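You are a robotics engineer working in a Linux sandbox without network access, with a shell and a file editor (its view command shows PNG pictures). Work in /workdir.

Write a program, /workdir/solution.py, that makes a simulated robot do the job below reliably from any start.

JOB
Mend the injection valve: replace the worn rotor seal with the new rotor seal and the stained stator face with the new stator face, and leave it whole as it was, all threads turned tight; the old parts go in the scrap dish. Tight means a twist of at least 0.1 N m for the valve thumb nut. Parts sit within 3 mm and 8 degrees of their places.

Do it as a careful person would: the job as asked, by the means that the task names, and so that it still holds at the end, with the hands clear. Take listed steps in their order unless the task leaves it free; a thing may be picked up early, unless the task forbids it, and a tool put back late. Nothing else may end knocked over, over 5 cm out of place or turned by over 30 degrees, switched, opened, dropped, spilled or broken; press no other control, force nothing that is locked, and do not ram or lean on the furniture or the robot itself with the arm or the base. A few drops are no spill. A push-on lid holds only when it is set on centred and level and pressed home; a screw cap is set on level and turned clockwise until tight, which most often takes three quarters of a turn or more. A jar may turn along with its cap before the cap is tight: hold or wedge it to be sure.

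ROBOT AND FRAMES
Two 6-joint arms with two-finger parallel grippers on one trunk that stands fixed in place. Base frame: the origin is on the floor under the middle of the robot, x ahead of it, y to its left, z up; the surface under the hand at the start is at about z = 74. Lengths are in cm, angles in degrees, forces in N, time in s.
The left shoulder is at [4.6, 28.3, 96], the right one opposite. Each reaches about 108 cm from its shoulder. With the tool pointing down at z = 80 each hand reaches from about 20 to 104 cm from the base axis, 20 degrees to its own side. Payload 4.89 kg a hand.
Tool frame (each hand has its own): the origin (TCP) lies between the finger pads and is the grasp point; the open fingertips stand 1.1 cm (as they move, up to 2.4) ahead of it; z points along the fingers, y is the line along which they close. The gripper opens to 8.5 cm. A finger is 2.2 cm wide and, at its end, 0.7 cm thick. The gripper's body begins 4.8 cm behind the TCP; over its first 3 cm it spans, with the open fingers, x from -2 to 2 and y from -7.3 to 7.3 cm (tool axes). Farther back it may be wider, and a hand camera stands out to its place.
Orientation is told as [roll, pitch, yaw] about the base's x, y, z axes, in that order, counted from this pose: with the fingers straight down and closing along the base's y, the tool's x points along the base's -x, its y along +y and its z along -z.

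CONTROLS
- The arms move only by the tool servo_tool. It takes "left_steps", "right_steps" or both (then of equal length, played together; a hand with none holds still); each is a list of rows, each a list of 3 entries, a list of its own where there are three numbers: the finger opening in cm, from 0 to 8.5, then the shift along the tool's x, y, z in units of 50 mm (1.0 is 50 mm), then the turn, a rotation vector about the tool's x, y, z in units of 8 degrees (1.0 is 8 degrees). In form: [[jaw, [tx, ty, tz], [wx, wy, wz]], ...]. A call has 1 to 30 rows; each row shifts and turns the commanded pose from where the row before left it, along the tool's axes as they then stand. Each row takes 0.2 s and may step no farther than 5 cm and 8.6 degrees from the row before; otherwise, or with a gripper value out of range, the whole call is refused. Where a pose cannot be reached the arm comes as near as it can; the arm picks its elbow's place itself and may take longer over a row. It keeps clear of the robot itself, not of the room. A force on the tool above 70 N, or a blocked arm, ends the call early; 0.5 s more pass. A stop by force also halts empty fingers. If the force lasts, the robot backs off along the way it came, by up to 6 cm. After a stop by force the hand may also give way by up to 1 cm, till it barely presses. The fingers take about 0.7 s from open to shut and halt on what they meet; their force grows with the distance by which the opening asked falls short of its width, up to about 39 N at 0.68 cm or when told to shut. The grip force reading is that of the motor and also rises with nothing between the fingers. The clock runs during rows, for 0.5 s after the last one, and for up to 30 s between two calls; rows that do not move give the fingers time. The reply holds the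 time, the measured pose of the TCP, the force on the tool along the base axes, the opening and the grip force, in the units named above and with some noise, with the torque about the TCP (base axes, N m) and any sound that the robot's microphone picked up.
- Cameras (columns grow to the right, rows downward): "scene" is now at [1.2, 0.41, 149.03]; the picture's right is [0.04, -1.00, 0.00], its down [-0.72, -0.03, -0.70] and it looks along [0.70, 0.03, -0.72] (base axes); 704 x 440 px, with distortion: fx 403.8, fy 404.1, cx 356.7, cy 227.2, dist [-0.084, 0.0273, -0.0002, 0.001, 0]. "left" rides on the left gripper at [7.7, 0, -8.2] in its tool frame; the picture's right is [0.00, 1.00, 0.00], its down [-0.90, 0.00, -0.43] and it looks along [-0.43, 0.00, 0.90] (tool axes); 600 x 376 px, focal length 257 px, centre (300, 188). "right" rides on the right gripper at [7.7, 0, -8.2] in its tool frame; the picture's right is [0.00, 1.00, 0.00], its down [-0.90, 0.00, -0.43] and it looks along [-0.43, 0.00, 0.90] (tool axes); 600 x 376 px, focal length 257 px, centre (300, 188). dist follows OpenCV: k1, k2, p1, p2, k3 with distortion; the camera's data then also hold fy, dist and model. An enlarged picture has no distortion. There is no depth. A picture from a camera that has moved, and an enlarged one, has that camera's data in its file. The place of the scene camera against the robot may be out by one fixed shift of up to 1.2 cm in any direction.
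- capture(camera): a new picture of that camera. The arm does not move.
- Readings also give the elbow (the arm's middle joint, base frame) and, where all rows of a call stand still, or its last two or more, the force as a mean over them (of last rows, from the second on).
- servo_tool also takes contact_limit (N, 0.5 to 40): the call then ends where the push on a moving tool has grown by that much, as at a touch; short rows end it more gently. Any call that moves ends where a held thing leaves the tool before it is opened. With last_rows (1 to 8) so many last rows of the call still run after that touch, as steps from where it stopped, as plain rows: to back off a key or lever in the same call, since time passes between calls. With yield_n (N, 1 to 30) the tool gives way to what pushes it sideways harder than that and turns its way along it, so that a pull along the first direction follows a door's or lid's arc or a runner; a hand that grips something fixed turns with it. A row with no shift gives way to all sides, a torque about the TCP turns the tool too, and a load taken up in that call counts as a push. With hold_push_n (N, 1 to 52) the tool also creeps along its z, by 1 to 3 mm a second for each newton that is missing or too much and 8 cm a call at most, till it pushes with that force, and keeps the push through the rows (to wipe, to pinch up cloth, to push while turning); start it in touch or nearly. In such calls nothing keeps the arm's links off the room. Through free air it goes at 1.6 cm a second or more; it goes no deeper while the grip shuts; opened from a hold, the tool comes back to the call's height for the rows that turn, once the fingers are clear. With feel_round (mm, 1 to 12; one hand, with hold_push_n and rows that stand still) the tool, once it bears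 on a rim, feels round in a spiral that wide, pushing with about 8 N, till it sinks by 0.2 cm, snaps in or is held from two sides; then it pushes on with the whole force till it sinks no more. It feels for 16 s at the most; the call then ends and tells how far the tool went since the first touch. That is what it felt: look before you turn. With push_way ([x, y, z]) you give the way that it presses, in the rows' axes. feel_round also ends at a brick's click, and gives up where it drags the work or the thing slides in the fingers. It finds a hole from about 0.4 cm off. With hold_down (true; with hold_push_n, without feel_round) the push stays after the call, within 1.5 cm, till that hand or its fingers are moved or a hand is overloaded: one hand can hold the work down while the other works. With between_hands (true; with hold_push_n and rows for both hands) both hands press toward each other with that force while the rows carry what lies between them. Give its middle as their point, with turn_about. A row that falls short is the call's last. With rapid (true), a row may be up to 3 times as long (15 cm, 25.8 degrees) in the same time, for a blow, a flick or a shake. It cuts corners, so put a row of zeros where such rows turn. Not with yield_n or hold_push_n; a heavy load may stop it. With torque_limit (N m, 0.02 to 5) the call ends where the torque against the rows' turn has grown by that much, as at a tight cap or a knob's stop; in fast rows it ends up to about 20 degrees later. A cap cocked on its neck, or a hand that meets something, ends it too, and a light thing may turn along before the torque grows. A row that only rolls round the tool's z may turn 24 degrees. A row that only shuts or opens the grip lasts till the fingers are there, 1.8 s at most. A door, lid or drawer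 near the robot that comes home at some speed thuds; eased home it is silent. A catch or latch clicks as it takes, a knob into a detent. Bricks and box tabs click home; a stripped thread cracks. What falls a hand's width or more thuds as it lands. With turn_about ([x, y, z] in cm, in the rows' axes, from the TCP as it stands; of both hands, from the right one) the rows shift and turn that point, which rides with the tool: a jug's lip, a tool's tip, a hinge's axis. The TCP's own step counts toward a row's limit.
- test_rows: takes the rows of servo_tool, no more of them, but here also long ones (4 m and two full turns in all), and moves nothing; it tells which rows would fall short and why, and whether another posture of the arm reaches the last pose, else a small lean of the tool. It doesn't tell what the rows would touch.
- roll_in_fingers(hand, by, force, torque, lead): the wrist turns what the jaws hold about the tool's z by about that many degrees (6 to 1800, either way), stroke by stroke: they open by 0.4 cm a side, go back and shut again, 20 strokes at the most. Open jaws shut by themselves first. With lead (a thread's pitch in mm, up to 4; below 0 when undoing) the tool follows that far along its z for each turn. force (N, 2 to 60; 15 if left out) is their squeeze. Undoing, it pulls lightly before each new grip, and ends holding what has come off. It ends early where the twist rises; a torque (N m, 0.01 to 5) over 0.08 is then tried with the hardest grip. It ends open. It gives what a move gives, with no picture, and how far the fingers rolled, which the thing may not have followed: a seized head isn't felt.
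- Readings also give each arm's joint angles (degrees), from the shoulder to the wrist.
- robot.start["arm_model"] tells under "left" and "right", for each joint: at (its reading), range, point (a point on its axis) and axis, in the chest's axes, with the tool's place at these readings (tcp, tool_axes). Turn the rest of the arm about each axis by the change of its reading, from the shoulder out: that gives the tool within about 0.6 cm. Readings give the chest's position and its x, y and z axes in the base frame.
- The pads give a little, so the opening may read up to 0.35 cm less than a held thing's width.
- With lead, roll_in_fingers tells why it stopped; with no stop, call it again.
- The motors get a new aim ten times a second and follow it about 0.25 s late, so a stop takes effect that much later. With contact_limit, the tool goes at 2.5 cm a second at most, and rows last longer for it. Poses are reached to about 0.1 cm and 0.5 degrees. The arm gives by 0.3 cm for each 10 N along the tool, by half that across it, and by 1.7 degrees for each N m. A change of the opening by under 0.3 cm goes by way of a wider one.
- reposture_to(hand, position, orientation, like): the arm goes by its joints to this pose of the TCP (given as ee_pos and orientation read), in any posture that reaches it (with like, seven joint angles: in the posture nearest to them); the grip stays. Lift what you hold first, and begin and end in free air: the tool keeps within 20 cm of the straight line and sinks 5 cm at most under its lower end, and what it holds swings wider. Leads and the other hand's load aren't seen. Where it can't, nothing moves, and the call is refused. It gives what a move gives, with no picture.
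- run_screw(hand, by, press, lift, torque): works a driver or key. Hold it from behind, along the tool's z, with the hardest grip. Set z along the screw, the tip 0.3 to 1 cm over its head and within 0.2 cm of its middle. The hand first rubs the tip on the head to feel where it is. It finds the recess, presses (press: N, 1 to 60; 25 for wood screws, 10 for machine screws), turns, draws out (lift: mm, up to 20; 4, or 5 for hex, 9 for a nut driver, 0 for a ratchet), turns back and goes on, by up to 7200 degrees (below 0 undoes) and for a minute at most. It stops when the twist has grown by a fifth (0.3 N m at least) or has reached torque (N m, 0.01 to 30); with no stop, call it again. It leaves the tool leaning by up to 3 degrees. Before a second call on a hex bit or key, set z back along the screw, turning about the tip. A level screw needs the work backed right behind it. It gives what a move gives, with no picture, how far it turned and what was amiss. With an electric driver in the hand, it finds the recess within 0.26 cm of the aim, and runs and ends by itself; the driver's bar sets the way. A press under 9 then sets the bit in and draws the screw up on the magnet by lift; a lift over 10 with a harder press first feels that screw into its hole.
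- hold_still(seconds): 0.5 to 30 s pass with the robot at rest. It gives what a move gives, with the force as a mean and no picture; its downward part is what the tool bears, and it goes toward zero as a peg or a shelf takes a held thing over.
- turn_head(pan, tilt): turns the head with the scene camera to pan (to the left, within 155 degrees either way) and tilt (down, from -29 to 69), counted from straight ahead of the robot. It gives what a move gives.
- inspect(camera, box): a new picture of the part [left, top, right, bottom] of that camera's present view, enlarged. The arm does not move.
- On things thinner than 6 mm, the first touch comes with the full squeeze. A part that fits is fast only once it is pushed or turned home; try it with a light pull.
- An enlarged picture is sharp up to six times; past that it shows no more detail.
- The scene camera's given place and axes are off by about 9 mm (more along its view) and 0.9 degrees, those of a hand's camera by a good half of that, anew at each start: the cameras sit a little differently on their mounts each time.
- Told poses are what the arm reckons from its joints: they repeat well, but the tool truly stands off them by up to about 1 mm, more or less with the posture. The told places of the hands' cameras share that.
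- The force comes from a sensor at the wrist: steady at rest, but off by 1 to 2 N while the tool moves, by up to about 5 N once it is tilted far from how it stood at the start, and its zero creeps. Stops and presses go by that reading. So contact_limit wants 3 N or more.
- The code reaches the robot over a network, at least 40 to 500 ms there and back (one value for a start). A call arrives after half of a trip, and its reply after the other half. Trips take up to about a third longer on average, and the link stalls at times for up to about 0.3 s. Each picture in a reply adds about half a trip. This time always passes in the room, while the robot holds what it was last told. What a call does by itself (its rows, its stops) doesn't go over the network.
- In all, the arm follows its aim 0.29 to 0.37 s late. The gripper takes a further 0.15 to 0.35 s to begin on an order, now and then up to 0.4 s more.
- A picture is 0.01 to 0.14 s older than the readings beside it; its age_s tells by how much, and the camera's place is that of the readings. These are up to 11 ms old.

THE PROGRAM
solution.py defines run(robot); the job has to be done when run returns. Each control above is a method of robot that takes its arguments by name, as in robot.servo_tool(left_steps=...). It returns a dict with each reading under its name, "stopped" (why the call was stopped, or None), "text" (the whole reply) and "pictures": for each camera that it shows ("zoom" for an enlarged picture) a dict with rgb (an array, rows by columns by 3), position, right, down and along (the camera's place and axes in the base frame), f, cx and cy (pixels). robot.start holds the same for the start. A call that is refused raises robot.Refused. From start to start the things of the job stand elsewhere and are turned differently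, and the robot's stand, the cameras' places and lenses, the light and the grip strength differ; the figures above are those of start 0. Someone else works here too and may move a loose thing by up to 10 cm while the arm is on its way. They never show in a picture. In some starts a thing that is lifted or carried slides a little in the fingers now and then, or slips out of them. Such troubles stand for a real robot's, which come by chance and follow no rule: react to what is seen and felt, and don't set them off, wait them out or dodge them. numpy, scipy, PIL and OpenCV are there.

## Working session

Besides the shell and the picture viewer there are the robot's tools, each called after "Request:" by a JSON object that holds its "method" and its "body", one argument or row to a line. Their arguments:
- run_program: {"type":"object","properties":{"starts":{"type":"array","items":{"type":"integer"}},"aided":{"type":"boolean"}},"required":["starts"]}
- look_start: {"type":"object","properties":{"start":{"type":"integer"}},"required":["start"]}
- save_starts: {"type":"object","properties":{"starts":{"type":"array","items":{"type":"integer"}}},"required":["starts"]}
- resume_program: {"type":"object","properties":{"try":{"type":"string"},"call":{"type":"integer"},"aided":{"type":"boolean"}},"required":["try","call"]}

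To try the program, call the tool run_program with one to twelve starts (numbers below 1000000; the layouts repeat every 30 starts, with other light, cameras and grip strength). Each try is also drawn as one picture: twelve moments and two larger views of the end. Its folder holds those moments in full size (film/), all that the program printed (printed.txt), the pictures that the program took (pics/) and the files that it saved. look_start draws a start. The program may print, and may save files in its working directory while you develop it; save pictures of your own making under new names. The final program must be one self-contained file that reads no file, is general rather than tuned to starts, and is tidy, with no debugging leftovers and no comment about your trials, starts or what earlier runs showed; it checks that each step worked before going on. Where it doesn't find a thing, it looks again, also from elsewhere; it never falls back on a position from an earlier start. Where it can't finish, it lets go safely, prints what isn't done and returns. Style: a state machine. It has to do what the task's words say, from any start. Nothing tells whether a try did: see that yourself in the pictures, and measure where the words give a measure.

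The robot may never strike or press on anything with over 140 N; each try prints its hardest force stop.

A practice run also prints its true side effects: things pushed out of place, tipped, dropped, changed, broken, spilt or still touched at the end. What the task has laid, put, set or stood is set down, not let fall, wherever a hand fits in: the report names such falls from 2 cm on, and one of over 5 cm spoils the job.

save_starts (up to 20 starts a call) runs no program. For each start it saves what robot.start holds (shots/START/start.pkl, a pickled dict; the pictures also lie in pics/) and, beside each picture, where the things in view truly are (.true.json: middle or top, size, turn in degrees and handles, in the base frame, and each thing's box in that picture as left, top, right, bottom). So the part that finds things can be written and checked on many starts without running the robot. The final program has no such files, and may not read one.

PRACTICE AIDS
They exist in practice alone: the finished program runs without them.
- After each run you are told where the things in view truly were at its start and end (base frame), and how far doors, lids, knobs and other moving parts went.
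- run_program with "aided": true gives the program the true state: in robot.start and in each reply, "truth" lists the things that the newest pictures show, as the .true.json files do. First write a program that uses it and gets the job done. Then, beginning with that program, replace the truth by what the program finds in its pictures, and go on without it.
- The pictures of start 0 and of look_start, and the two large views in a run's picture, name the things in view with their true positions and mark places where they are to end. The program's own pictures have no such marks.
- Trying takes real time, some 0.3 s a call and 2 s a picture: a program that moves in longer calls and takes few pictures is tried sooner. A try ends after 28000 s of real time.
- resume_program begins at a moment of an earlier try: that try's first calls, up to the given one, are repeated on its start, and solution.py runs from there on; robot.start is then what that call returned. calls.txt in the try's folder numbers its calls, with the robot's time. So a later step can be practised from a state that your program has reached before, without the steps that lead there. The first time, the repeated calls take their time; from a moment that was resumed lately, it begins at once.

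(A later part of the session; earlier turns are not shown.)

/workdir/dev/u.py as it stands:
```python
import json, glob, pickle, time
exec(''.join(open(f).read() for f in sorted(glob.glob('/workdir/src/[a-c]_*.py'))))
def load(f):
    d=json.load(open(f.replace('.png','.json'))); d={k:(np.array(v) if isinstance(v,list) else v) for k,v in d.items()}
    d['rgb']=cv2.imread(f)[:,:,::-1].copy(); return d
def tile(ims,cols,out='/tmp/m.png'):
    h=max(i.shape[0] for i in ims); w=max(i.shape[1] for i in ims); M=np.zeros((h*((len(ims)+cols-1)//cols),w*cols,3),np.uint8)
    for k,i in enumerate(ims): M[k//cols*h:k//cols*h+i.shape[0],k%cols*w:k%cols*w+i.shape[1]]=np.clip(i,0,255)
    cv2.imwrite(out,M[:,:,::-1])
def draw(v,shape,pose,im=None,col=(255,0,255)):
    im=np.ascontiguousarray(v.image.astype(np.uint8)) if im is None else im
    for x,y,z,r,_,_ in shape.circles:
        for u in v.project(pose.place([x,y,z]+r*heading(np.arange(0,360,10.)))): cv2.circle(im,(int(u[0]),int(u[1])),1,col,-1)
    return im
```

```bash
cd /workdir && sed -n 1,470p src/f_job.py
```

```text
# ---------------------------------------------------------------- ways to hold a part

GRASP_SLACK = 1.6       # how much wider than a part the fingers come down over it
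FINGER_HALF = 1.1
LEANS = (-35.0, 55.0)   # how far the hand can lean either way with its fingertips at the bench
ALL_YAWS = np.arange(0, 360, 7.5)


def grasp_height(shape):
    """Height of the TCP over the top of an upright part that it holds."""
    return shape.finger_gap + fingertip(2 * shape.radius) - shape.height


def held_plainly(part):
    """Whether the part sits upright, centred and at the usual depth in the fingers."""
    x, _, z = part.grip.p
    return part.grip.tilt > 174 and abs(x) < 0.45 and abs(z - grasp_height(part.shape)) < 0.35


def resting_lean(part):
    """The lean at which the held part can rest on the bench, and its quarter turns from upright then."""
    x, y, z = part.grip.R[:, 2]
    if abs(y) > 0.7:        # held by its ends
        return 0.0, 1
    tilt, middle = np.degrees(np.arctan2(x, -z)), np.mean(LEANS)
    lean = wrap(tilt - middle, 90) + middle
    return lean, int(round((tilt - lean) / 90) + 1) % 4 - 1


def waist_over(shape, foot, quarters):
    return foot + shape.waist_height(np.cos(quarters * np.pi / 2)) * UP


def resting_tool(part, foot, yaw):
    """The tool pose that has the held part resting on the point `foot`."""
    lean, quarters = resting_lean(part)
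    return tool_around(waist_over(part.shape, foot, quarters), part.shape.waist_of(part.grip), yaw, lean)


def quarter_turn(shape, foot, yaw, quarters):
    """Tool poses before and after the turn that brings a part on `foot` a quarter nearer to upright.

    The pads reach as far down the part as their corners allow in both poses.
    """
    sense, margin = int(np.sign(quarters)), 0.2
    leans = LEANS[::sense]
    waists = [waist_over(shape, foot, k) for k in (quarters, quarters - sense)]
    lean, waist = leans[quarters % 2], waists[quarters % 2]        # where it stands on an end
    low = -np.sign(lean)
    aside = max(0.3, 2 * FINGER_HALF * np.cos(np.radians(lean)) - shape.radius + margin)
    corner = foot + margin * UP - low * aside * heading(yaw)
    tool = tool_around(corner, [low * FINGER_HALF, 0, fingertip(2 * shape.radius)], yaw, lean)
    held = tool.inverse().place(waist)
    return [tool_around(point, held, yaw, angle) for point, angle in zip(waists, leans)]


def awkward_grasps(part):
    """(cost, tool pose, width) for ways to take a part that lies anyhow, or close to something."""
    shape, axis, waist = part.shape, part.pose.R[:, 2], part.shape.waist_of(part.pose)
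    yaws = ALL_YAWS[::2] if abs(axis[2]) > 0.99 else bearing(axis) + np.array([0, 180])
    ways = [(0.0, waist, yaw, 2 * shape.radius) for yaw in yaws]
    if abs(axis[2]) < 0.3:
        ways += [(0.4, part.pose.p - shape.height / 2 * axis, yaw + 90, shape.height) for yaw in yaws]
    deep = min(0.75, shape.waist_height(axis[2]) - 0.3)
    for (cost, point, yaw, width), lean, shift, depth in product(ways, (0, 18, -18, 35), (0, 0.6, -0.6), (deep, 0.1)):
        yield (cost + 0.008 * abs(lean) + 0.4 * abs(shift) + 0.6 * (deep - depth),
               tool_around(point, [shift, 0, fingertip(width) - depth], yaw, lean), width)


# ---------------------------------------------------------------- the job

TIGHT = 0.19            # twist to which the nuts are turned, N m
TIGHT_ENOUGH = 0.13     # where the fingers slip before that
STROKE = 300.0
SPIRAL = [radius * heading(angle) for radius, angles in
          ((0, [0]), (0.2, range(0, 360, 90)), (0.33, range(45, 360, 90))) for angle in angles]
HEAD_TURNS = ((0, 0), (15, 3), (-15, 3), (0, 10), (0, -10), (30, 0), (-30, 0))
TRIES = 10              # setbacks allowed on one step


class Mender:
    """The state machine. Each state is a method that returns the next state."""

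    def __init__(self, robot):
        self.robot = robot
        self.arms = [Arm(robot, side) for side in ("left", "right")]
        self.arm = self.part = self.goal = None
        self.valve = self.tray = self.dish = self.scene = self.scene_fix = None
        self.floor = TABLE_HEIGHT + TRAY_THICKNESS
        self.head_turns = iter(HEAD_TURNS)
        self.setbacks = {}

        face_seat = upright([0, 0, -STATOR.height])
        seal_seat = upright([0, 0, BODY_TOP + NEW_SEAL.height])
        self.nuts = [Part(f"{which} thumb nut", NUT, upright([side * STUD_OFFSET, 0, NUT.height]), "valve")
                     for which, side in (("first", 1), ("second", -1))]
        self.stator = Part("stator", STATOR, upright([0, 0, 0]), "valve")
        self.old_face = Part("stained stator face", OLD_FACE, face_seat, "valve")
        self.old_seal = Part("worn rotor seal", OLD_SEAL, seal_seat, "valve")
        self.new_seal = Part("new rotor seal", NEW_SEAL, seal_seat, "loose")
        self.new_face = Part("new stator face", NEW_FACE, face_seat, "loose")
        self.scrap = [self.old_face, self.old_seal]
        self.parts = [*self.nuts, self.stator, *self.scrap, self.new_seal, self.new_face]
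        self.steps = ([(part, "loose") for part in (*self.nuts, self.stator)]
                      + [(part, "dish") for part in self.scrap]
                      + [(part, "valve") for part in (self.new_seal, self.new_face, self.stator, *self.nuts)])

    def run(self, state=None):
        state = state or self.survey
        while state:
            log("STATE", state.__name__, self.part and self.part.name, self.arm and self.arm.side)  #DBG
            try:
                state = state()
            except (Setback, self.robot.Refused) as trouble:
                state = self.after_setback(trouble)
            except Hopeless as trouble:
                state = self.give_up(trouble)

    # ------------------------------------------------------------ what is where

    @property
    def cruise(self):
        """TCP height at which the hand and its load clear the valve."""
        return self.floor - TRAY_FLOOR + NUT.height + 3.6

    @staticmethod
    def seat_of(part, arm):
        return arm.valve @ part.seat

    def in_dish(self, point):
        return Block(self.dish, 0, np.divide(DISH_SIZE, 2)).level_distance(point) < 0

    def ground(self, point):
        """Height of what a part lying here rests on."""
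        if apart(point, self.valve.p) < STATOR.radius:
            discs = [part for part in self.parts if part.where == "valve" and part.shape.radius > STUD_OFFSET]
            return self.valve.p[2] + max([BODY_TOP] + [part.seat.p[2] for part in discs])
        if Block(self.valve, 0, np.divide(PLATE_SIZE, 2)).level_distance(point) < 0:
            return self.valve.p[2] + PLATE_TOP
        if self.in_dish(point):
            return self.floor + DISH_FLOOR
        if Block(self.tray, 0, np.divide(TRAY_SIZE, 2)).level_distance(point) < 0:
            return self.floor
        return self.floor - TRAY_THICKNESS

    def lying_about(self, but):
        """Blocks for the other parts that are off the valve and whose places are known."""
        blocks = []
        for part in self.parts:
            if part is not but and part.where in ("loose", "dish") and part.pose:
                waist = part.shape.waist_of(part.pose)
                top = waist[2] + part.shape.waist_height(-part.pose.R[2, 2])
                blocks.append(Block(upright(waist), top, rounding=part.shape.radius))
        return blocks

    def blocks(self, but=None):
        """Everything that the hand must keep clear of."""
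        z = self.valve.p[2]
        blocks = [Block(self.valve, z + BODY_TOP, rounding=3.0),
                  Block(self.valve, z + COLLAR_TOP, rounding=4.0),
                  Block(self.valve, z + PLATE_TOP, np.divide(PLATE_SIZE, 2))]
        blocks += [Block(self.valve @ nut.seat, z + STUD_TIP, rounding=0.25) for nut in self.nuts]
        blocks += [Block(self.valve @ part.seat, z + part.seat.p[2], rounding=part.shape.radius)
                   for part in self.parts if part.where == "valve"]
        blocks += walls(self.dish, DISH_SIZE, 0.8, self.floor + DISH_RIM)
        blocks += walls(self.tray, TRAY_SIZE, 0.6, self.floor + 0.4)
        for behind in np.arange(1.0, 14.0, 1.5):            # the leaflet leans back behind the tray
            blocks.append(Block(self.tray @ upright([0, -(TRAY_SIZE[1] / 2 + behind + 10), 0]),
                                self.floor + 1.75 * behind, (35, 10)))
        return blocks + self.lying_about(but)

    def on_bench(self, points, margin=12.0):
        """Whether points lie on or near the tray, and in front of the leaflet."""
        local = (points - self.tray.p) @ self.tray.R
        return ((np.abs(local[..., 0]) < TRAY_SIZE[0] / 2 + margin)
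                & (local[..., 1] < TRAY_SIZE[1] / 2 + margin)
                & (local[..., 1] > -TRAY_SIZE[1] / 2 - min(margin, 1)))

    def behind_valve(self, eye, points):
        """Whether the valve's column stands between a camera and these points."""
        rays = points - eye
        top = max((self.valve.p[2] + NUT.height + 0.3 - eye[2]) / rays[..., 2].mean(), 0)
        along = ((self.valve.p - eye)[:2] * rays[..., :2]).sum(-1) / (rays[..., :2] ** 2).sum(-1)
        nearest = eye + np.clip(along, top, 1)[..., None] * rays
        return np.linalg.norm((nearest - self.valve.p)[..., :2], axis=-1) < 3.5

    # ------------------------------------------------------------ shared moves and looks

    def park(self, arm):
        if not arm.parked:
            arm.travel(tool_down([42, np.copysign(45, arm.base[1]), 103], 0), self.cruise, OPEN)
            arm.parked = True

    def use(self, arm):
        """Make this the working arm, with the other one out of the way."""
        for other in self.arms:
            if other is not arm:
                self.park(other)
        self.arm = arm
        return arm

    def hover(self, arm, point, height, wrist=0.0):
        """Bring the hand over a point, or as near as it reaches, to look at it."""
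        point = arm.within_reach(at_height(point, height))
        arm.travel(tool_down(point, arm.plane(point) + wrist), self.cruise, None if arm.load else OPEN)

    def serves(self, arm, place, part):
        """Whether the arm can work at the valve, at the dish or at a point of the bench."""
        if not isinstance(place, str):
            return arm.ceiling(place) >= self.floor + 7
        if place == "valve":
            return arm.ceiling(self.seat_of(part, arm).p) >= self.cruise
        return place == "loose" or arm.ceiling(self.dish_spot(part)) >= self.floor + 9

    def choose_arm(self, part, source):
        """An arm that reaches the part, and its goal too if there is one that does; else None."""
        able = [arm for arm in self.arms if self.serves(arm, source, part)]
        return max(able, default=None, key=lambda arm: (self.serves(arm, self.goal, part),
                                                        arm.ceiling(self.valve.p) + 4 * (arm is self.arm)))

    def best_tool(self, arm, tools, opening, part, liked):
        """Of some tool poses, the one with the most room round the hand; returns room and pose."""
        blocks, hand = self.blocks(part), hand_points(opening)
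        rated = [(clearance(tool, hand, blocks), tool) for tool in tools if arm.reaches(tool)]
        return max(rated, key=lambda item: item[0] - 0.002 * abs(arm.wrist(item[1]) - liked), default=(-9.0, None))

    def scene_view(self, point, half):
        return enlarged(self.robot, "scene", View(self.scene, self.scene_fix), point, half, self.scene_fix)

    def tray_views(self):
        return [self.scene_view(self.tray.place([side * 17, 0, 0]), 23) for side in (1, -1)]

    def look_for(self, arm, shape, guess, half, freedoms=SLIDE):
        """The pose of an upright part near a guess, from a new picture of the hand's camera, or None."""
        return upright_part(arm.zoom(guess.p, shape.radius + half + 0.3), shape, guess, half, freedoms)

    def seated(self, arm, part):
        """The part's pose if the camera shows it in its place on the valve, else None."""
        seat, shape = self.seat_of(part, arm), part.shape
        pose = self.look_for(arm, shape, seat, 0.8, LOOSE if shape.radius > STUD_OFFSET else SLIDE)
        if not pose or apart(pose.p, seat.p) > 0.22 or abs(pose.p[2] - seat.p[2]) > 0.2 or pose.tilt > 3:
            return None
        if part is self.new_seal and abs(wrap(pose.spin - seat.spin, shape.period)) > 7:
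            return None
        return pose

    def grasp(self, arm, part, pose, width=None):
        """Shut the fingers on the part and make sure that it is between them."""
        width = width or 2 * part.shape.radius
        arm.set_jaw(0)
        found = arm.opening
        if abs(found - width + 0.08) > 0.3:
            arm.set_jaw(max(width, found) + 1.0)
            raise Setback(f"the fingers shut to {found:.1f} cm on the {part.name}")
        part.grip = arm.tool.inverse() @ pose
        part.grip.p[1] -= part.shape.waist_of(part.grip)[1]
        arm.load, arm.load_width = part, found

    # ------------------------------------------------------------ states: finding the job

    def survey(self):
        """Find tray, valve and dish with the scene camera."""
        for arm in self.arms:
            self.park(arm)
        pan, tilt = self.robot.start["head pan, tilt"]
        for pan_by, tilt_by in self.head_turns:
            if pan_by or tilt_by:
                self.robot.turn_head(pan=pan + pan_by, tilt=tilt + tilt_by)
            self.scene = pictured(self.robot.capture(camera="scene"))["pictures"]["scene"]
            self.scene_fix = np.zeros(6)
            if self.find_bench():
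                return self.calibrate_hands
        raise Hopeless("the valve, its tray and the scrap dish were not all found")

    def find_bench(self):
        whole = View(self.scene)
        outlines = [outline(whole, patch, self.floor) for patch in patches(is_blue(whole.image), 3000)]
        trays = [pose for pose, size in outlines if np.abs(size - TRAY_SIZE).max() < 7]
        if not trays:
            return False
        self.tray, z = trays[0], self.floor - TRAY_FLOOR
        view = self.scene_view(self.tray.p, 36)
        nuts = nut_pair(view, z + 1.2, lambda point: self.on_bench(point, -5.0))
        dishes = self.dishes_in(view, 3.5)
        log("  bench", self.tray.p, self.tray.spin, nuts and nuts.p, [d.p for d in dishes])  #DBG
        if not nuts or not dishes:
            return False
        self.valve, self.dish = upright(at_height(nuts.p, z), nuts.spin), dishes[0]
        return True

    def dishes_in(self, view, slack):
        """Red patches of the dish's size; in a slanting view its wall makes it wider by up to `slack`."""
        found = [outline(view, patch, self.floor + DISH_RIM - 0.3) for patch in patches(is_red(view.image), 1000)]
        return [pose for pose, size in found if np.all((size - DISH_SIZE > -1.3) & (size - DISH_SIZE < slack))]

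    def calibrate_hands(self):
        """Find each hand camera's true mount, and with it the valve's exact pose."""
        for arm in sorted(self.arms, key=lambda arm: arm.ceiling(self.valve.p)):
            if arm.valve is None:
                self.calibrate_hand(self.use(arm))
            self.adopt(arm.valve)
        return self.take_stock

    def calibrate_hand(self, arm):
        valve, sights = self.valve, []
        for ahead, aside, rise, wrist in ((-2, 0, 10, 0), (-1, 4, 6.5, 0), (-1, -4, 6.5, 0), (0, 0, 5.5, -90),
                                          (0, 0, 7.5, -155), (0, 0, 5.5, 100)):
            point = valve.p + turn(UP, arm.plane(valve.p)) @ [ahead, aside, rise]
            self.hover(arm, point, point[2], wrist)
            sights += self.sight_stator(arm, valve, 2.0 if sights else 5.5)
            if sights:
                valve = upright(at_height(sights[0][1].p, valve.p[2]))
        sights = max(([sight for sight in sights if abs(wrap(sight[1].spin - spin, 180)) < 6]
                      for spin in range(0, 180, 2)), key=len)
        if len(sights) < 4:
            raise Setback(f"the {arm.side} camera did not see the stator well")
        fix, valve, miss = calibrate(sights, STATOR, valve.p[2])
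        if miss > 0.03:
            raise Setback(f"the views of the {arm.side} camera do not agree")
        if arm.ceiling(valve.p) > self.cruise - 0.5:
            nut = min((valve.place(nut.seat.p) for nut in self.nuts), key=lambda p: apart(p, arm.base))
            valve = upright(at_height(valve.p, self.feel_top(arm, nut) - NUT.height), valve.spin)
            arm.set_jaw(OPEN)
            for yaw in (valve.spin - 90, valve.spin + 90):      # as close as a held part is seen
                tool = tool_down(valve.p + 1.5 * UP, yaw)
                if arm.reaches(tool):
                    arm.travel(tool, valve.p[2] + 4)
                    sights += [sight for sight in self.sight_stator(arm, valve, 2.0)
                               if abs(wrap(sight[1].spin - valve.spin, 180)) < 6]
            fix, valve, _ = calibrate(sights, STATOR, valve.p[2])
        arm.fix, arm.valve = fix, upright(valve.p, valve.spin % 180)
        log("  fix", np.round(fix[:3], 2), np.round(np.degrees(fix[3:]), 2), np.round(valve.p, 2), valve.spin, miss)  #DBG

    @staticmethod
    def sight_stator(arm, guess, half):
        """One sight of the stator for the calibration, in a list that is empty if it was not seen."""
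        view = arm.zoom(guess.p, STATOR.radius + half)
        pose, share, marks = spot(view, STATOR, guess, half, np.arange(-2.4, 2.5, 0.6), LOOSE)[0]
        log("  calib", np.round(pose.p, 2), "%.1f %.1f %.2f %.2f" % (pose.spin, pose.tilt, share, marks))  #DBG
        if share < 0.65 or marks < 0.12 or pose.tilt > 6:
            return []
        return [(view, pose, *find_edges(view, STATOR, pose, 0.05)[:2])]

    def feel_top(self, arm, top):
        """The height of a nut's top, from a touch of the shut fingers near where it is expected."""
        touch = tool_down(top + fingertip(0) * UP, yaw_of(arm.aim))
        arm.travel(raised(touch, 1.2), self.cruise, 0)
        if not arm.feel(raised(touch, -1.2), 3, 0.1):
            raise Setback("no thumb nut was felt")
        z = arm.tool.p[2] - fingertip(0)
        arm.move(raised(arm.aim, 1.2))
        return z

    def adopt(self, valve):
        """Take over the valve's exact pose, and shift what the scene camera showed along with it."""
        shift = valve.p - self.valve.p
        self.scene_fix[:3] += Arm.camera_of(self.scene).R.T @ shift
        self.tray, self.dish = (Pose(pose.p + shift, pose.R) for pose in (self.tray, self.dish))
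        self.valve, self.floor = valve, valve.p[2] + TRAY_FLOOR

    def take_stock(self):
        """Note where the new parts lie, so that nothing is set down on them."""
        views = self.tray_views()
        for part in (self.new_face, self.new_seal):
            for score, point in self.leads_in(views, part)[:1]:
                if score > 1.2:
                    part.pose = upright(point)
        return self.next_step

    # ------------------------------------------------------------ states: deciding

    def next_step(self):
        while self.steps and self.steps[0][0].where == self.steps[0][1]:
            self.steps.pop(0)
        if not self.steps:
            return self.check_dish
        self.part, self.goal = self.steps[0]
        if self.part.where == "hand":
            return self.deliver
        if self.part.where != "valve":
            return self.approach
        arm = self.choose_arm(self.part, "valve")
        if arm is None:
            raise Hopeless("the valve is out of reach")
        self.use(arm)
        return self.unscrew if self.part.shape is NUT else self.lift_off

    def deliver(self):
        if not held_plainly(self.part):
            return self.stand_up
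        if self.goal == "loose" or not self.serves(self.arm, self.goal, self.part):
            return self.lay_aside
        return self.discard if self.goal == "dish" else self.fit

    def after_setback(self, trouble):
        log("SETBACK", trouble)  #DBG
        print("Setback:", trouble)
        count = self.setbacks[len(self.steps)] = self.setbacks.get(len(self.steps), 0) + 1
        for arm in self.arms:
            arm.reading = self.robot.hold_still(seconds=0.5)
            arm.aim = arm.tool
        if isinstance(trouble, Dropped):
            part = self.arm.load
            part.where, part.pose = "lost", self.arm.tool @ part.grip
            self.arm.load = None
            self.arm.set_jaw(self.arm.load_width + 0.6)
        if count > TRIES:
            return self.give_up(trouble)
        if any(arm.valve is None for arm in self.arms):
            return self.survey
        return getattr(trouble, "remedy", None) or self.next_step

    # ------------------------------------------------------------ states: taking apart

    def over_nut(self, arm, nut, wrist, rise):
        point = self.seat_of(nut, arm).p + (grasp_height(NUT) + rise) * UP
        return tool_down(point, arm.plane(point) + wrist)

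    def unscrew(self):
        """Turn the nut anticlockwise stroke by stroke until a light pull lifts it."""
        arm, nut = self.arm, self.part
        arm.travel(self.over_nut(arm, nut, -STROKE / 2, 2.8), self.cruise, 2 * NUT.radius + 1.0)
        if not any(self.look_for(arm, NUT, raised(self.seat_of(nut, arm), rise), 0.8) for rise in (0, NUT_THREAD)):
            raise Setback(f"the {nut.name} is not seen on its stud")
        rise = 0.0
        arm.settle(self.over_nut(arm, nut, -STROKE / 2, 2.0))
        if arm.feel(self.over_nut(arm, nut, -STROKE / 2, rise), 8):
            raise Setback(f"the fingers met something at the {nut.name}")
        for _ in range(16):
            self.grasp(arm, nut, raised(self.seat_of(nut, arm), rise))
            arm.play(arm.roll_rows(-STROKE))
            rise = min(rise + NUT_PITCH * STROKE / 360, NUT_THREAD)
            before = arm.tool.p[2]
            arm.play(arm.rows_to(raised(arm.aim, 0.55), 0.3) + arm.jaw_rows(0, 2))
            if arm.tool.p[2] - before > 0.33:
                break
            arm.load = None
            arm.play(arm.rows_to(self.over_nut(arm, nut, STROKE / 2, rise), 0.6))
            arm.play(arm.jaw_rows(2 * NUT.radius + 0.9) + arm.roll_rows(STROKE))
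        else:
            raise Hopeless(f"the {nut.name} does not come off")
        nut.where = "hand"
        arm.rise_to(self.cruise, 0.5)
        return self.lay_aside

    def lift_off(self):
        """Take the topmost part, with the fingers closing across the studs, and draw it up off them."""
        arm, part, shape = self.arm, self.part, self.part.shape
        seat = self.seat_of(part, arm)
        turns = (-90,) if shape.radius > STUD_OFFSET else (0, 180)
        tool = min((tool_down(seat.p + grasp_height(shape) * UP, arm.valve.spin + angle) for angle in turns),
                   key=lambda tool: abs(arm.wrist(tool)))
        arm.travel(Pose(at_height(tool.p, self.cruise), tool.R), self.cruise, 2 * shape.radius + GRASP_SLACK)
        pose = self.seated(arm, part)
        if not pose:
            arm.move(raised(arm.aim, -2.0))
            pose = self.seated(arm, part)
        if not pose:
            raise Setback(f"the {part.name} is not seen on the valve")
        if part is self.old_seal:
            self.new_seal.seat = upright(part.seat.p, pose.spin - arm.valve.spin)
        arm.settle(raised(tool, shape.height + 0.3))
        if arm.feel(tool, 8):
            raise Setback(f"the fingers met something at the {part.name}")
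        self.grasp(arm, part, upright(seat.p, pose.spin if part is self.old_seal else seat.spin))
        if all(arm.feel(Pose(at_height(arm.aim.p, self.cruise), arm.aim.R), 20) for _ in range(4)):
            arm.let_go()
            raise Hopeless(f"the {part.name} sticks on the valve")
        part.where = "hand"
        self.log_grip(arm, part)  #DBG
```

```bash
cd /workdir && sed -n 471,920p src/f_job.py
```

```text
        return self.deliver

    # ------------------------------------------------------------ states: setting down

    def clear_spots(self, arm, part):
        """Points of the tray with room for the part, within reach of whichever arm takes it next."""
        clear, step = False, 0.5
        for view in self.tray_views():
            image, points = view.flattened(self.tray, np.divide(TRAY_SIZE, 2), step)
            clear |= is_blue(image) & view.shows(points)
        clear = cv2.morphologyEx(clear.astype(np.uint8), cv2.MORPH_CLOSE, np.ones((2, 2), np.uint8))
        for block in self.blocks(part):
            clear[block.level_distance(points) < 0] = 0
        room = cv2.distanceTransform(np.pad(clear, 1), cv2.DIST_L2, 5)[1:-1, 1:-1] * step - part.shape.radius
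        away = np.linalg.norm((points - self.valve.p)[..., :2], axis=-1)
        behind = np.maximum(0, (points - self.valve.p)[..., 0])
        merit = np.where(room > 1.2, 200 + 15 * np.minimum(room, 3.5) - away - 2 * behind, 0)
        takers = [other for other in self.arms if self.serves(other, self.goal, part)]
        users = [arm] if arm in takers else [arm] + takers[:1]
        for pixel, score in peaks(merit, 3, 400):
            point = at_height(points[pixel], self.floor)
            if score > 0 and all(self.serves(user, point + 3 * heading(bearing(point - user.base)), part)
                                 for user in users):
                yield point

    def lower(self, arm, part, tool):
        """Lower the held part until it rests, which it should at this tool pose, and let go."""
        touched = arm.feel(raised(tool, 0.5), 5) or arm.feel(raised(tool, -0.9), 3, 0.12)
        if not touched or arm.tool.p[2] > tool.p[2] + 1.1:
            raise Setback(f"the {part.name} did not come to rest")
        part.pose = tool @ part.grip
        part.where = "loose" if held_plainly(part) else "lost"
        arm.let_go()

    def set_down(self, arm, part, tool):
        arm.travel(raised(tool, 3.0), self.cruise)
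        self.log_grip(arm, part)  #DBG
        self.lower(arm, part, tool)

    def best_resting_tool(self, arm, part, foot, slack):
        return self.best_tool(arm, [resting_tool(part, foot, yaw) for yaw in ALL_YAWS],
                              2 * part.shape.radius + slack, part, arm.wrist(arm.aim))

    def lay_aside(self):
        """Set the held part down on a clear piece of the tray."""
        arm, part = self.arm, self.part
        for foot in self.clear_spots(arm, part):
            room, tool = self.best_resting_tool(arm, part, foot, GRASP_SLACK)
            if room > 0.8:
                self.set_down(arm, part, tool)
                arm.rise_to(self.cruise)
                return self.next_step
        self.hover(arm, self.tray.place([np.copysign(30, arm.base[1]), 25, 0]), self.cruise)
        raise Setback(f"no room is seen for the {part.name}")

    def turning_place(self, arm, part, quarters):
        """A clear spot and a yaw at which the hand can lean both ways."""
        blocks, hand = self.blocks(part), hand_points(2 * part.shape.radius + 1.0)
        for foot in self.clear_spots(arm, part):
            for wrist in (90, -90, 0, 45, -45, 135, -135):
                yaw = arm.plane(foot) + wrist
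                tools = [resting_tool(part, foot, yaw)] + quarter_turn(part.shape, foot, yaw, quarters)
                if (all(arm.reaches(raised(tool, 6)) and clearance(tool, hand, blocks) > 1.0 for tool in tools)
                        and arm.can_pass([raised(straightened(tools[0]), 6)] + tools)):
                    return foot, yaw
        raise Setback(f"no room is seen to turn the {part.name} over", self.lay_aside)

    def stand_up(self):
        """Set a part that is held awry on the tray and turn it upright, a quarter turn at a time."""
        arm, part, shape = self.arm, self.part, self.part.shape
        _, quarters = resting_lean(part)
        if quarters == 0 or abs(part.grip.R[1, 2]) > 0.7:
            return self.lay_aside
        foot, yaw = self.turning_place(arm, part, quarters)
        self.set_down(arm, part, resting_tool(part, foot, yaw))
        for left in range(quarters, 0, -np.sign(quarters)):
            before, after = quarter_turn(shape, foot, yaw, left)
            arm.move(raised(arm.aim, 1.6))
            arm.settle(raised(before, 1.6), 0.08)
            arm.feel(before, 4, 0.15)
            self.grasp(arm, part, part.pose)
            part.where = "hand"
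            arm.move(raised(arm.aim, 2.5), 1.0)
            arm.settle(raised(after, 2.5), 0.08)
            self.lower(arm, part, after)
        arm.rise_to(self.cruise)
        return self.approach

    def dish_spot(self, part):
        """Where the part is to stand in the dish: the face off the middle, the seal on the other side."""
        along = -1.4
        if part is self.old_seal:
            along = -np.copysign(4.0, self.dish.inverse().place(self.old_face.pose.p)[0])
        return at_height(self.dish.place([along, 0, 0]), self.floor + DISH_FLOOR)

    def find_dish(self, arm):
        """Look at the dish from over it, following it if it has been moved."""
        for wrist in (0, 0, -60, 60, 0):
            self.hover(arm, self.dish.p, self.cruise + 2, wrist)
            found = self.dishes_in(arm.capture(), 1.8)
            log("  dish", [(np.round(d.p, 1), round(d.spin, 1)) for d in found], "was", np.round(self.dish.p, 1))  #DBG
            if found:
                self.dish = found[0]
                return
            self.dish = (self.dishes_in(self.scene_view(self.tray.p, 40), 3.5) or [self.dish])[0]
        raise Setback("the scrap dish is not seen")

    def discard(self):
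        """Set the old part down in the scrap dish."""
        arm, part = self.arm, self.part
        self.find_dish(arm)
        room, tool = self.best_resting_tool(arm, part, self.dish_spot(part), 1.0)
        log("  space", room)  #DBG
        if room < 0:
            raise Setback(f"the fingers have no room in the dish for the {part.name}", self.lay_aside)
        self.set_down(arm, part, tool)
        self.find_dish(arm)
        if self.in_dish(part.pose.p) and self.look_for(arm, part.shape, part.pose, 1.0):
            part.where = "dish"
        return self.next_step

    # ------------------------------------------------------------ states: fetching

    def leads_in(self, views, part):
        """Places in these views where the part might be, as (score, point), best first."""
        area = upright(at_height(self.tray.p, self.floor + part.shape.height), self.tray.spin)
        others, leads = self.lying_about(part), []
        for view in views:
            def possible(points, eye=view.eye):
                free = self.on_bench(points) & ~self.behind_valve(eye, points)
                return np.all([free] + [other.level_distance(points) > 0.5 for other in others], 0)

            leads += sightings(view, part.shape, area, np.divide(TRAY_SIZE, 2) + 12, possible)
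        log("  leads", part.name, [(round(s, 2), np.round(p[:2], 1)) for s, p in leads])  #DBG
        return sorted(leads, key=lambda lead: -lead[0])

    def examine(self, part, point):
        """Look at a place from above; True if the part is there. Its pose is then known, however it lies."""
        shape, arm = part.shape, self.choose_arm(part, point)
        if arm is None:
            return False
        self.use(arm)
        level = self.ground(point)
        guess = upright(at_height(point, level + shape.height))
        height = self.cruise if apart(point, self.valve.p) < 17 else self.floor + 9
        views, pose = [], None
        for wrist in (0, -120, 120):
            eye = (tool_down(at_height(point, height), arm.plane(point) + wrist) @ arm.mount).p
            if level > self.floor + 3 or not self.behind_valve(eye, guess.p):
                self.hover(arm, point, height, wrist)
                views.append(arm.zoom(guess.p, shape.radius + 4.5))
                pose = upright_part(views[-1], shape, guess, 4.0)
                if pose and part.where != "lost":
                    break
        else:
            levels = {self.ground(point + away * heading(angle)) for away in (0, 3) for angle in range(0, 360, 45)}
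            pose = lie_in(views, shape, guess.p, sorted(levels))
        if not pose or any(other.level_distance(pose.p) < -0.5 and other.top > pose.p[2] - 0.5
                           for other in self.lying_about(part)):
            return False
        if apart(pose.p, part.pose.p if part.pose else point) > 1.0:
            part.bad_yaws.clear()
        part.pose = pose
        return True

    def approach(self):
        """Look where the part was last."""
        if self.part.pose and self.examine(self.part, self.part.pose.p):
            return self.found
        return self.search

    def search(self):
        """Look over the bench for the part, from the head and then from the hands."""
        part, tried, leads = self.part, [], []
        part.pose = None
        for arm in self.arms:
            self.park(arm)
        for place in (None, (12, -4), (-12, -4), (25, 8), (-25, 8), (0, 14)):
            if place is None:
                views = self.tray_views()
            else:
                point = self.tray.place([*place, 0])
                self.hover(self.use(max(self.arms, key=lambda arm: arm.ceiling(point))), point, self.cruise + 8)
                views = [self.arm.capture()]
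            leads = sorted(leads + self.leads_in(views, part), key=lambda lead: -lead[0])
            for score, point in leads:
                if score > (0.3 if place == (0, 14) else 0.7) and all(apart(point, p) > 2 for p in tried):
                    tried.append(point)
                    if self.examine(part, point):
                        return self.found
        if self.examine(part, self.valve.p):
            return self.found
        raise Setback(f"the {part.name} is not seen anywhere")

    def found(self):
        """The part may already lie where it is to go; if not, it has to be picked up."""
        arm, part = self.arm, self.part
        if self.goal == "dish" and part.pose.p[2] < self.floor + DISH_RIM + 0.6:
            if apart(part.pose.p, self.dish.p) < 8:
                self.find_dish(arm)
            if self.in_dish(part.pose.p):
                part.where = "dish"
                return self.next_step
        if part.shape is not NUT and apart(part.pose.p, self.valve.p) < 0.5 and self.seated(arm, part):
            part.where = "valve"
            return self.next_step
        return self.pick_up

    def fitting_seats(self, arm, part, grip):
        """The turns of the part's seat that the arm can bring it to with this grip."""
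        seat = self.seat_of(part, arm)
        turns = [0.0] if part is self.stator else np.arange(0, 360, part.shape.period)
        seats = [seat @ upright(STILL, spin) for spin in turns]
        seats = [seat for seat in seats if abs(arm.wrist(seat @ grip.inverse())) <= WRIST_RANGE]
        if part.shape.radius < STUD_OFFSET:     # the fingers have to pass between the studs
            return [seat for seat in seats if abs(wrap(yaw_of(seat @ grip.inverse()) - arm.valve.spin, 180)) < 22]
        return seats

    def plain_grasp(self, arm, part):
        """Tool pose and opening with which the fingers come straight down round an upright part, or None."""
        point, width = part.pose.p + grasp_height(part.shape) * UP, 2 * part.shape.radius
        fitting = fresh = [tool_down(point, yaw) for yaw in ALL_YAWS if part.untried(yaw)]
        liked = arm.wrist(arm.aim)
        if self.goal == "valve" and part.shape is NUT:
            liked = STROKE / 2
        elif self.goal == "valve":
            fitting = [tool for tool in fresh if all(
                self.fitting_seats(arm, part, (tool @ upright(STILL, slack)).inverse() @ part.pose)
                for slack in (-6, 6))]
        for tools, slack, needed in ((fitting, GRASP_SLACK, 0.6), (fitting, 0.9, 0.3), (fresh, 0.9, 0.3)):
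            room, tool = self.best_tool(arm, tools, width + slack, part, liked)
            log("  room", slack, round(room, 2), tool and round(yaw_of(tool)))  #DBG
            if room >= needed:
                return tool, width + slack
        return None

    def awkward_grasp(self, arm, part):
        """Tool pose, opening and the part's width for the best grasp of a part that lies anyhow."""
        blocks, options = self.blocks(part), []
        foot = part.shape.waist_of(part.pose)[2] - part.shape.waist_height(part.pose.R[2, 2])
        for (cost, tool, width), slack in product(sorted(awkward_grasps(part), key=lambda way: way[0]), (1.4, 0.7)):
            cost += 0.4 * (1.4 - slack) + 0.5 * (not part.untried(yaw_of(tool)))
            if arm.reaches(raised(tool, 7)) and all(ROOMY - cost > merit for merit, *_ in options):
                room = clearance(tool, hand_points(width + slack), blocks)
                if room > 0 and tool.place(hand_points(width))[:, 2].min() > foot + 0.1:
                    options.append((room - cost, tool, width + slack, width))
        if not options:
            raise Setback(f"the fingers have no room round the {part.name}")
        log("  awkward", [(round(o[0], 2), round(yaw_of(o[1])), round(180 - o[1].tilt), o[2:]) for o in sorted(options, key=lambda o: -o[0])[:2]])  #DBG
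        return max(options, key=lambda option: option[0])[1:]

    def pick_up(self):
        """Come down over a loose part, look once more and take it."""
        arm, part, shape = self.arm, self.part, self.part.shape
        plan = self.plain_grasp(arm, part) if part.pose.tilt < 1 else None
        tool, opening, width = (*plan, 2 * shape.radius) if plan else self.awkward_grasp(arm, part)
        height = self.cruise if apart(part.pose.p, self.valve.p) < 17 or not plan else self.floor + 9
        arm.travel(raised(tool, shape.height + 1.5), height, opening)
        arm.settle(raised(tool, shape.height + 0.3), 0.08)
        if plan:
            pose = self.look_for(arm, shape, part.pose, 2.0)
            if not pose or apart(pose.p, part.pose.p) > 0.35:
                part.pose = pose or part.pose
                raise Setback(f"the {part.name} is not where it was")
            part.pose, tool = pose, Pose(at_height(pose.p, tool.p[2]), tool.R)
        if arm.feel(tool, 5, 0.3) and arm.tool.p[2] > tool.p[2] + 0.25:
            part.bad_yaws.append(yaw_of(tool))
            raise Setback(f"the fingers met something at the {part.name}")
        self.grasp(arm, part, part.pose, width)
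        part.where = "hand"
        part.bad_yaws.clear()
        self.log_grip(arm, part)  #DBG
        arm.rise_to(self.cruise, 1.5)
        return self.deliver

    # ------------------------------------------------------------ states: building up

    def log_grip(self, arm, part):  #DBG
        if not held_plainly(part): return  #DBG
        view = arm.zoom((arm.tool @ part.grip).p, part.shape.radius + 1.0)  #DBG
        tool = arm.tool_in(view); guess = tool @ part.grip  #DBG
        pose, share, marks = spot(view, part.shape, guess, 0.8, (0.0, -0.4, -0.8), LOOSE if part.shape.radius > 2 else LEVEL)[0]  #DBG
        log("  ingrip", part.name, np.round((tool.inverse() @ pose).p - part.grip.p, 2), "spin %.1f tilt %.1f share %.2f marks %.2f" % (wrap(pose.spin - guess.spin, part.shape.period), pose.tilt, share, marks))  #DBG

    def measure_grip(self, arm, part):
        """See how the part sits in the fingers now, for it may have slid."""
        shape = part.shape
        view = arm.zoom((arm.tool @ part.grip).p, shape.radius + 1.0)
        tool = arm.tool_in(view)
        guess = tool @ part.grip
        pose, share, _ = spot(view, shape, guess, 0.8, (0.0, -0.4, -0.8),
                              LOOSE if shape.radius > STUD_OFFSET else LEVEL)[0]
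        log("  grip", np.round((tool.inverse() @ pose).p - part.grip.p, 2), "spin %.1f tilt %.1f share %.2f" % (wrap(pose.spin - guess.spin, shape.period), pose.tilt, share))  #DBG
        if shape.radius < STUD_OFFSET:      # the depth of a small part is known better from the grasp
            unslid, unslid_share, _ = spot(view, shape, guess, 0.8)[0]
            log("  grip unslid", np.round((tool.inverse() @ unslid).p - part.grip.p, 2), "spin %.1f share %.2f" % (wrap(unslid.spin - guess.spin, shape.period), unslid_share))  #DBG
            if abs(pose.p[2] - guess.p[2]) < 0.15 or unslid_share > share:
                pose, share = unslid, unslid_share
        if share < 0.42:
            raise Setback(f"the {part.name} is not seen well in the fingers", self.lay_aside)
        spin = guess.spin + wrap(pose.spin - guess.spin, shape.period) if shape.marks else guess.spin
        part.grip = tool.inverse() @ Pose(pose.p, pose.R @ turn(UP, spin - pose.spin))
        if not held_plainly(part):
            raise Setback(f"the {part.name} has slid in the fingers", self.lay_aside)

    @staticmethod
    def ease_down(arm, part, seat, mouth, lowest):
        """Lower the held part into a fit that begins `mouth` over its seat, giving way at each touch.

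        Returns how far over its seat it has come to rest.
        """
        def rise():
            return (arm.tool @ part.grip).p[2] - seat.p[2]

        stalls = 0
        while stalls < 3:
            before = rise()
            entered = lowest + 0.8 < before < mouth - 0.5
            target = lowest + 0.6 if entered else mouth - 0.7 if before > lowest + 0.8 else lowest - 0.5
            touched = arm.feel(raised(arm.aim, target - before), 5, 0.35 if entered else 0.12)
            if rise() < lowest + 0.12 and (touched or rise() < lowest - 0.3):
                break
            stalls = stalls + 1 if before - rise() < 0.04 else 0
        log("  eased to", round(rise(), 2))  #DBG
        return rise()

    def fit(self):
        """Bring the held part over its studs or peg and lower it into its place."""
        arm, part, shape = self.arm, self.part, self.part.shape
        if shape is NUT:
            seats = [upright(self.seat_of(part, arm).p, (self.over_nut(arm, part, STROKE / 2, 0) @ part.grip).spin)]
        else:
            seats = self.fitting_seats(arm, part, part.grip)
        if not seats:
            return self.lay_aside
        seat = min(seats, key=lambda seat: abs(arm.wrist(seat @ part.grip.inverse())))
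        mouth = (PEG_TIP if shape is NEW_SEAL else STUD_TIP) + shape.height - part.seat.p[2]
        above = STUD_TIP + shape.height - part.seat.p[2] + 1.0
        arm.travel(raised(seat @ part.grip.inverse(), above), self.cruise)
        self.measure_grip(arm, part)
        tool = seat @ part.grip.inverse()
        if shape is NEW_SEAL:
            arm.settle(raised(tool, above), 0.1)
            if arm.feel(raised(tool, mouth + 0.6), 5):
                raise Setback(f"the {part.name} met a stud", self.lay_aside)
        lowest = NUT_THREAD if shape is NUT else 0.0
        for shift in SPIRAL:
            arm.settle(raised(Pose(tool.p + shift, tool.R), mouth + 0.3))
            rise = self.ease_down(arm, part, seat, mouth, lowest)
            if rise < lowest + 0.25:
                break
            arm.move(raised(arm.aim, mouth + 0.3 - rise))
        else:
            raise Setback(f"the {part.name} does not go into its place", self.lay_aside)
        if shape is NUT:
            return self.screw_on
        arm.let_go()
        part.where, part.pose = "lost", seat
        arm.rise_to(self.cruise, 2.0)
        if not self.seated(arm, part):
            raise Setback(f"the {part.name} is not seen in its place")
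        part.where = "valve"
        return self.next_step

    def regrip(self, arm, nut, rise):
        """Let go of the nut, turn the wrist back and take it again; returns the moment's zero."""
        arm.load = None
        arm.play(arm.jaw_rows(2 * NUT.radius + 0.9) + arm.roll_rows(arm.wrist(arm.aim) - STROKE / 2))
        arm.settle(self.over_nut(arm, nut, STROKE / 2, rise), 0.08)
        zero = arm.steady_twist()
        self.grasp(arm, nut, raised(self.seat_of(nut, arm), rise))
        return zero

    @staticmethod
    def tighten(arm, zero):
        """Turn on in small steps; True if the twist shows that the nut is tight."""
        twists = []
        while len(twists) < 18 and max(twists, default=0) < TIGHT:
            arm.play(arm.roll_rows(5) + arm.jaw_rows(0, 2))
            twists.append(arm.read("moment")[2] - zero)
        log("  twists", " ".join("%.2f" % t for t in twists))  #DBG
        return max(twists) >= TIGHT or sorted(twists)[-3] >= TIGHT_ENOUGH

    def screw_on(self):
        """Turn the nut clockwise, stroke by stroke, until it is tight, and feel that it is down."""
        arm, nut = self.arm, self.part
        rise, zero, snug = NUT_THREAD, 0.0, False
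        nut.where, nut.pose = "lost", raised(self.seat_of(nut, arm), rise)
        for _ in range(16):
            if not snug:
                arm.play(arm.rows_to(raised(arm.aim, -0.12), 0.3))
                before = arm.wrist(arm.aim)
                snug = arm.play(arm.roll_rows(STROKE), torque_limit=0.12)
                rise = max(rise - NUT_PITCH * (before - arm.wrist(arm.aim)) / 360, 0.0)
                log("  screw", round(rise, 2), snug, arm.read("moment"))  #DBG
            elif self.tighten(arm, zero):
                break
            else:
                snug = False
            zero = self.regrip(arm, nut, rise)
        arm.let_go(0.9)
        seat = self.seat_of(nut, arm)
        arm.move(raised(arm.aim, 2.3), 2.0)
        rise = self.feel_top(arm, seat.p) - seat.p[2]
        log("  nut stands at", round(rise, 2))  #DBG
        if rise > 0.2 or not snug:
            raise Setback(f"the {nut.name} has not come tight on its seat", self.unscrew)
        nut.where = "valve"
        return self.next_step

    # ------------------------------------------------------------ states: ending

    def check_dish(self):
        """See that both old parts are still in the dish."""
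        self.goal = "dish"
        self.find_dish(self.use(max(self.arms, key=lambda arm: arm.ceiling(self.dish.p))))
        for part in self.scrap:
            there = self.in_dish(part.pose.p) and self.look_for(self.arm, part.shape, part.pose, 1.0)
            if not there and not part.rechecked:
                part.where, part.rechecked = "lost", True
                self.steps.append((part, "dish"))
        return self.next_step if self.steps else self.finish

    def finish(self):
        for arm in self.arms:
            self.park(arm)
        print("The valve is mended.")

    def give_up(self, trouble):
        """Set down what is held, take the hands away and tell what is left to do."""
        log("GIVE UP", trouble)  #DBG
        print("Stopping:", trouble)
        for arm in self.arms:
            for ending in (self.lay_aside, lambda: arm.feel(raised(arm.aim, -20), 5), arm.let_go):
                if arm.load:
                    with suppress(Setback, self.robot.Refused):
                        ending()
            with suppress(Setback, self.robot.Refused):
                self.park(arm)
        places = {"loose": "taken off", "dish": "put in the scrap dish", "valve": "fitted"}
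        for part, goal in self.steps:
            print(f"Not done: the {part.name} is not {places[goal]}.")


def run(robot):
    Mender(robot).run()
```

```bash
cd /workdir && cat dev/sub.py dev/lie_test.py dev/common.py dev/p_drop.py
```

```text
def sub(f, a, b):
    f='/workdir/src/'+f
    s=open(f).read(); assert s.count(a)==1, (f, a, s.count(a)); open(f,'w').write(s.replace(a,b))
def between(f, a, b, new):
    f='/workdir/src/'+f
    s=open(f).read(); assert s.count(a)==1, (f,a,s.count(a)); i=s.index(a); j=s.index(b,i+len(a)); open(f,'w').write(s[:i]+new+s[j:])
exec(open('/workdir/dev/u.py').read())
import sys, multiprocessing as mp
def log(*a): pass
SH={'new rotor seal':NEW_SEAL,'new stator face':NEW_FACE,'stator':STATOR,'stained stator face':OLD_FACE,'worn rotor seal':OLD_SEAL}
def one(f):
    cv2.setNumThreads(1)
    d=pickle.load(open(f,'rb')); shape=SH.get(d['name'],NUT); t=d['truth']
    if not t: return None
    views=[View(p,d['fix']) for p in d['pics']]
    t0=time.time(); pose,r=FIND(views,shape,d); dt=time.time()-t0
    if pose is None: return f,'%s %-8s NONE true tilt %d r %.2f'%(f[5:].replace('_start','/'),d['name'][:8],t['tilt'],r),None,True
    c=pose.p-shape.height/2*pose.R[:,2]; e=c-t['centre']
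    te=abs(pose.tilt-t['tilt'])
    if shape is not NUT and (not SIGN or 60<t['tilt']<120): te=min(te,abs(180-pose.tilt-t['tilt']))
    ims=[]
    for v in views[:2]:
        im=np.ascontiguousarray(v.image.astype(np.uint8))
        for rad,z in ((shape.radius,0),(shape.radius,-2*shape.waist),(shape.collar_radius,-shape.height)):
            if rad: cv2.polylines(im,[v.project(pose.place(rad*heading(np.arange(0,360,10.))+z*UP)).astype(np.int32)],True,(255,0,255) if z==0 else (0,255,0),1)
        cc=v.project(np.array(t['centre'])); rr=int((shape.radius*1.3+1.2)/v.pixel_size(d['guess']))
        ims.append(cv2.resize(cv2.getRectSubPix(im,(2*rr,2*rr),tuple(cc)),(200,200),interpolation=cv2.INTER_AREA))
    bad=np.linalg.norm(e)>0.35 or te>9
    im=np.vstack(ims); cv2.putText(im,f[5:].replace('_start','/'),(2,12),0,0.45,(255,255,0),1)
    return f,'%s %-8s err %s tilt %.0f/%d r %.2f n%d %.1fs'%(f[5:].replace('_start','/'),d['name'][:8],np.round(e,1),pose.tilt,t['tilt'],r,len(views),dt),im,bad
SIGN=False
def ok(d): return lambda w: np.linalg.norm((w-d['truth']['centre'])[:,:2],axis=1)<(1.4 if 'nut' in d['name'] else 99)
def FIND(views,shape,d): return find_lie(views,shape,d['guess'],d['levels'],ok(d))
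if len(sys.argv)>1:
    SIGN=True
    def FIND(views,shape,d): return lie_in(views,shape,d['guess'],d['levels'],ok(d)),0
if __name__=='__main__':
    fs=sorted(glob.glob('runs/01[56]_*/s*.pkl'))
    res=[r for r in mp.Pool().map(one,fs) if r]
    for f,l,im,bad in res:
        if bad: print(l)
    good=[l for f,l,im,bad in res if not bad]
    print(len(good),'good of',len(res)); print(sorted(float(l.split(' r ')[1][:4]) for l in good)); print(good[0])
    ims=[im for f,l,im,bad in res if bad and im is not None][:18]
    if ims: tile(ims,9)

import pickle
class Probe(Mender):
    n = 0
    def truth(self, part, near):
        r = self.robot.capture(camera="scene")
        key = {"first thumb nut": "valve thumb nut", "second thumb nut": "valve thumb nut", "stator": "valve stator"}.get(part.name, part.name)
        ts = [t for t in r.get("truth", []) if t["name"] == key and "centre" in t]
        return min(ts, key=lambda t: apart(t["centre"], near), default=None)
    def photograph(self, part, point, tag):
        arm = self.choose_arm(part, point)
        if arm is None: return
        self.use(arm)
        level = self.ground(point)
        guess = at_height(point, level + part.shape.height)
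        height = self.cruise if apart(point, self.valve.p) < 17 else self.floor + 9
        pics, truths = [], []
        for wrist in (0, -120, 120):
            eye = (tool_down(at_height(point, height), arm.plane(point) + wrist) @ arm.mount).p
            if level > self.floor + 3 or not self.behind_valve(eye, guess):
                self.hover(arm, point, height, wrist)
                pics.append(arm.zoom(guess, part.shape.radius + 4.5).picture)
        t = self.truth(part, point)
        levels = sorted({self.ground(point + away * heading(angle)) for away in (0, 3) for angle in range(0, 360, 45)})
        self.n += 1
        pickle.dump(dict(name=part.name, tag=tag, pics=pics, fix=arm.fix, guess=guess, levels=levels, truth=t), open("s%02d.pkl" % self.n, "wb"))
        log("PHOTO", self.n, part.name, tag, t)

class Drop(Probe):
    def take_stock(self):
        super().take_stock()
        self.rng = np.random.default_rng(int(abs(self.robot.start["left_ee_pos"][0]) * 1000))
        self.steps = [(p, "loose2") for p in (self.new_seal, self.new_face, *self.nuts, self.stator, self.old_face, self.old_seal)]
        return self.next_step
    def serves(self, arm, place, part):
        return True if isinstance(place, str) and place == "loose2" else super().serves(arm, place, part)
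    def lay_aside(self): return self.deliver()
    def deliver(self):
        arm, part, shape, rng = self.arm, self.part, self.part.shape, self.rng
        for _ in range(200):
            d, a = rng.uniform(4.5, 15), rng.uniform(70, 290)
            p = at_height(self.valve.p + d * heading(a), self.cruise)
            lean = rng.choice([0, 0, rng.uniform(-30, 50)])
            tool = tool_around(p, np.zeros(3), arm.plane(p) + rng.uniform(-100, 100), lean)
            if arm.reaches(raised(tool, 0.5)) and all(b.level_distance(p) > shape.radius for b in self.lying_about(part)): break
        arm.travel(tool, self.cruise)
        arm.let_go(2.0)
        self.robot.hold_still(seconds=2)
        self.park(arm)
        pics = [v.picture for v in self.tray_views()]
        t = self.truth(part, p)
        log("DROP", part.name, "at", np.round(p - self.valve.p, 1), "lean", round(lean), "->", t and (np.round(np.array(t["centre"]) - at_height(self.valve.p, 0), 1), t["tilt"]))
        part.where, part.pose = "loose", None
        self.leads_in([View(q, self.scene_fix) for q in pics], part)
        if t:
            part.pose = shape.lying(np.array(t["centre"]), UP)
            self.photograph(part, np.array(t["centre"]) + np.append(rng.uniform(-1.5, 1.5, 2), 0), "drop")
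        self.steps.pop(0)
        return self.next_step
    def check_dish(self): return self.finish
    def give_up(self, t): log("GIVE UP", t)
def run(robot):
    Drop(robot).run()
```

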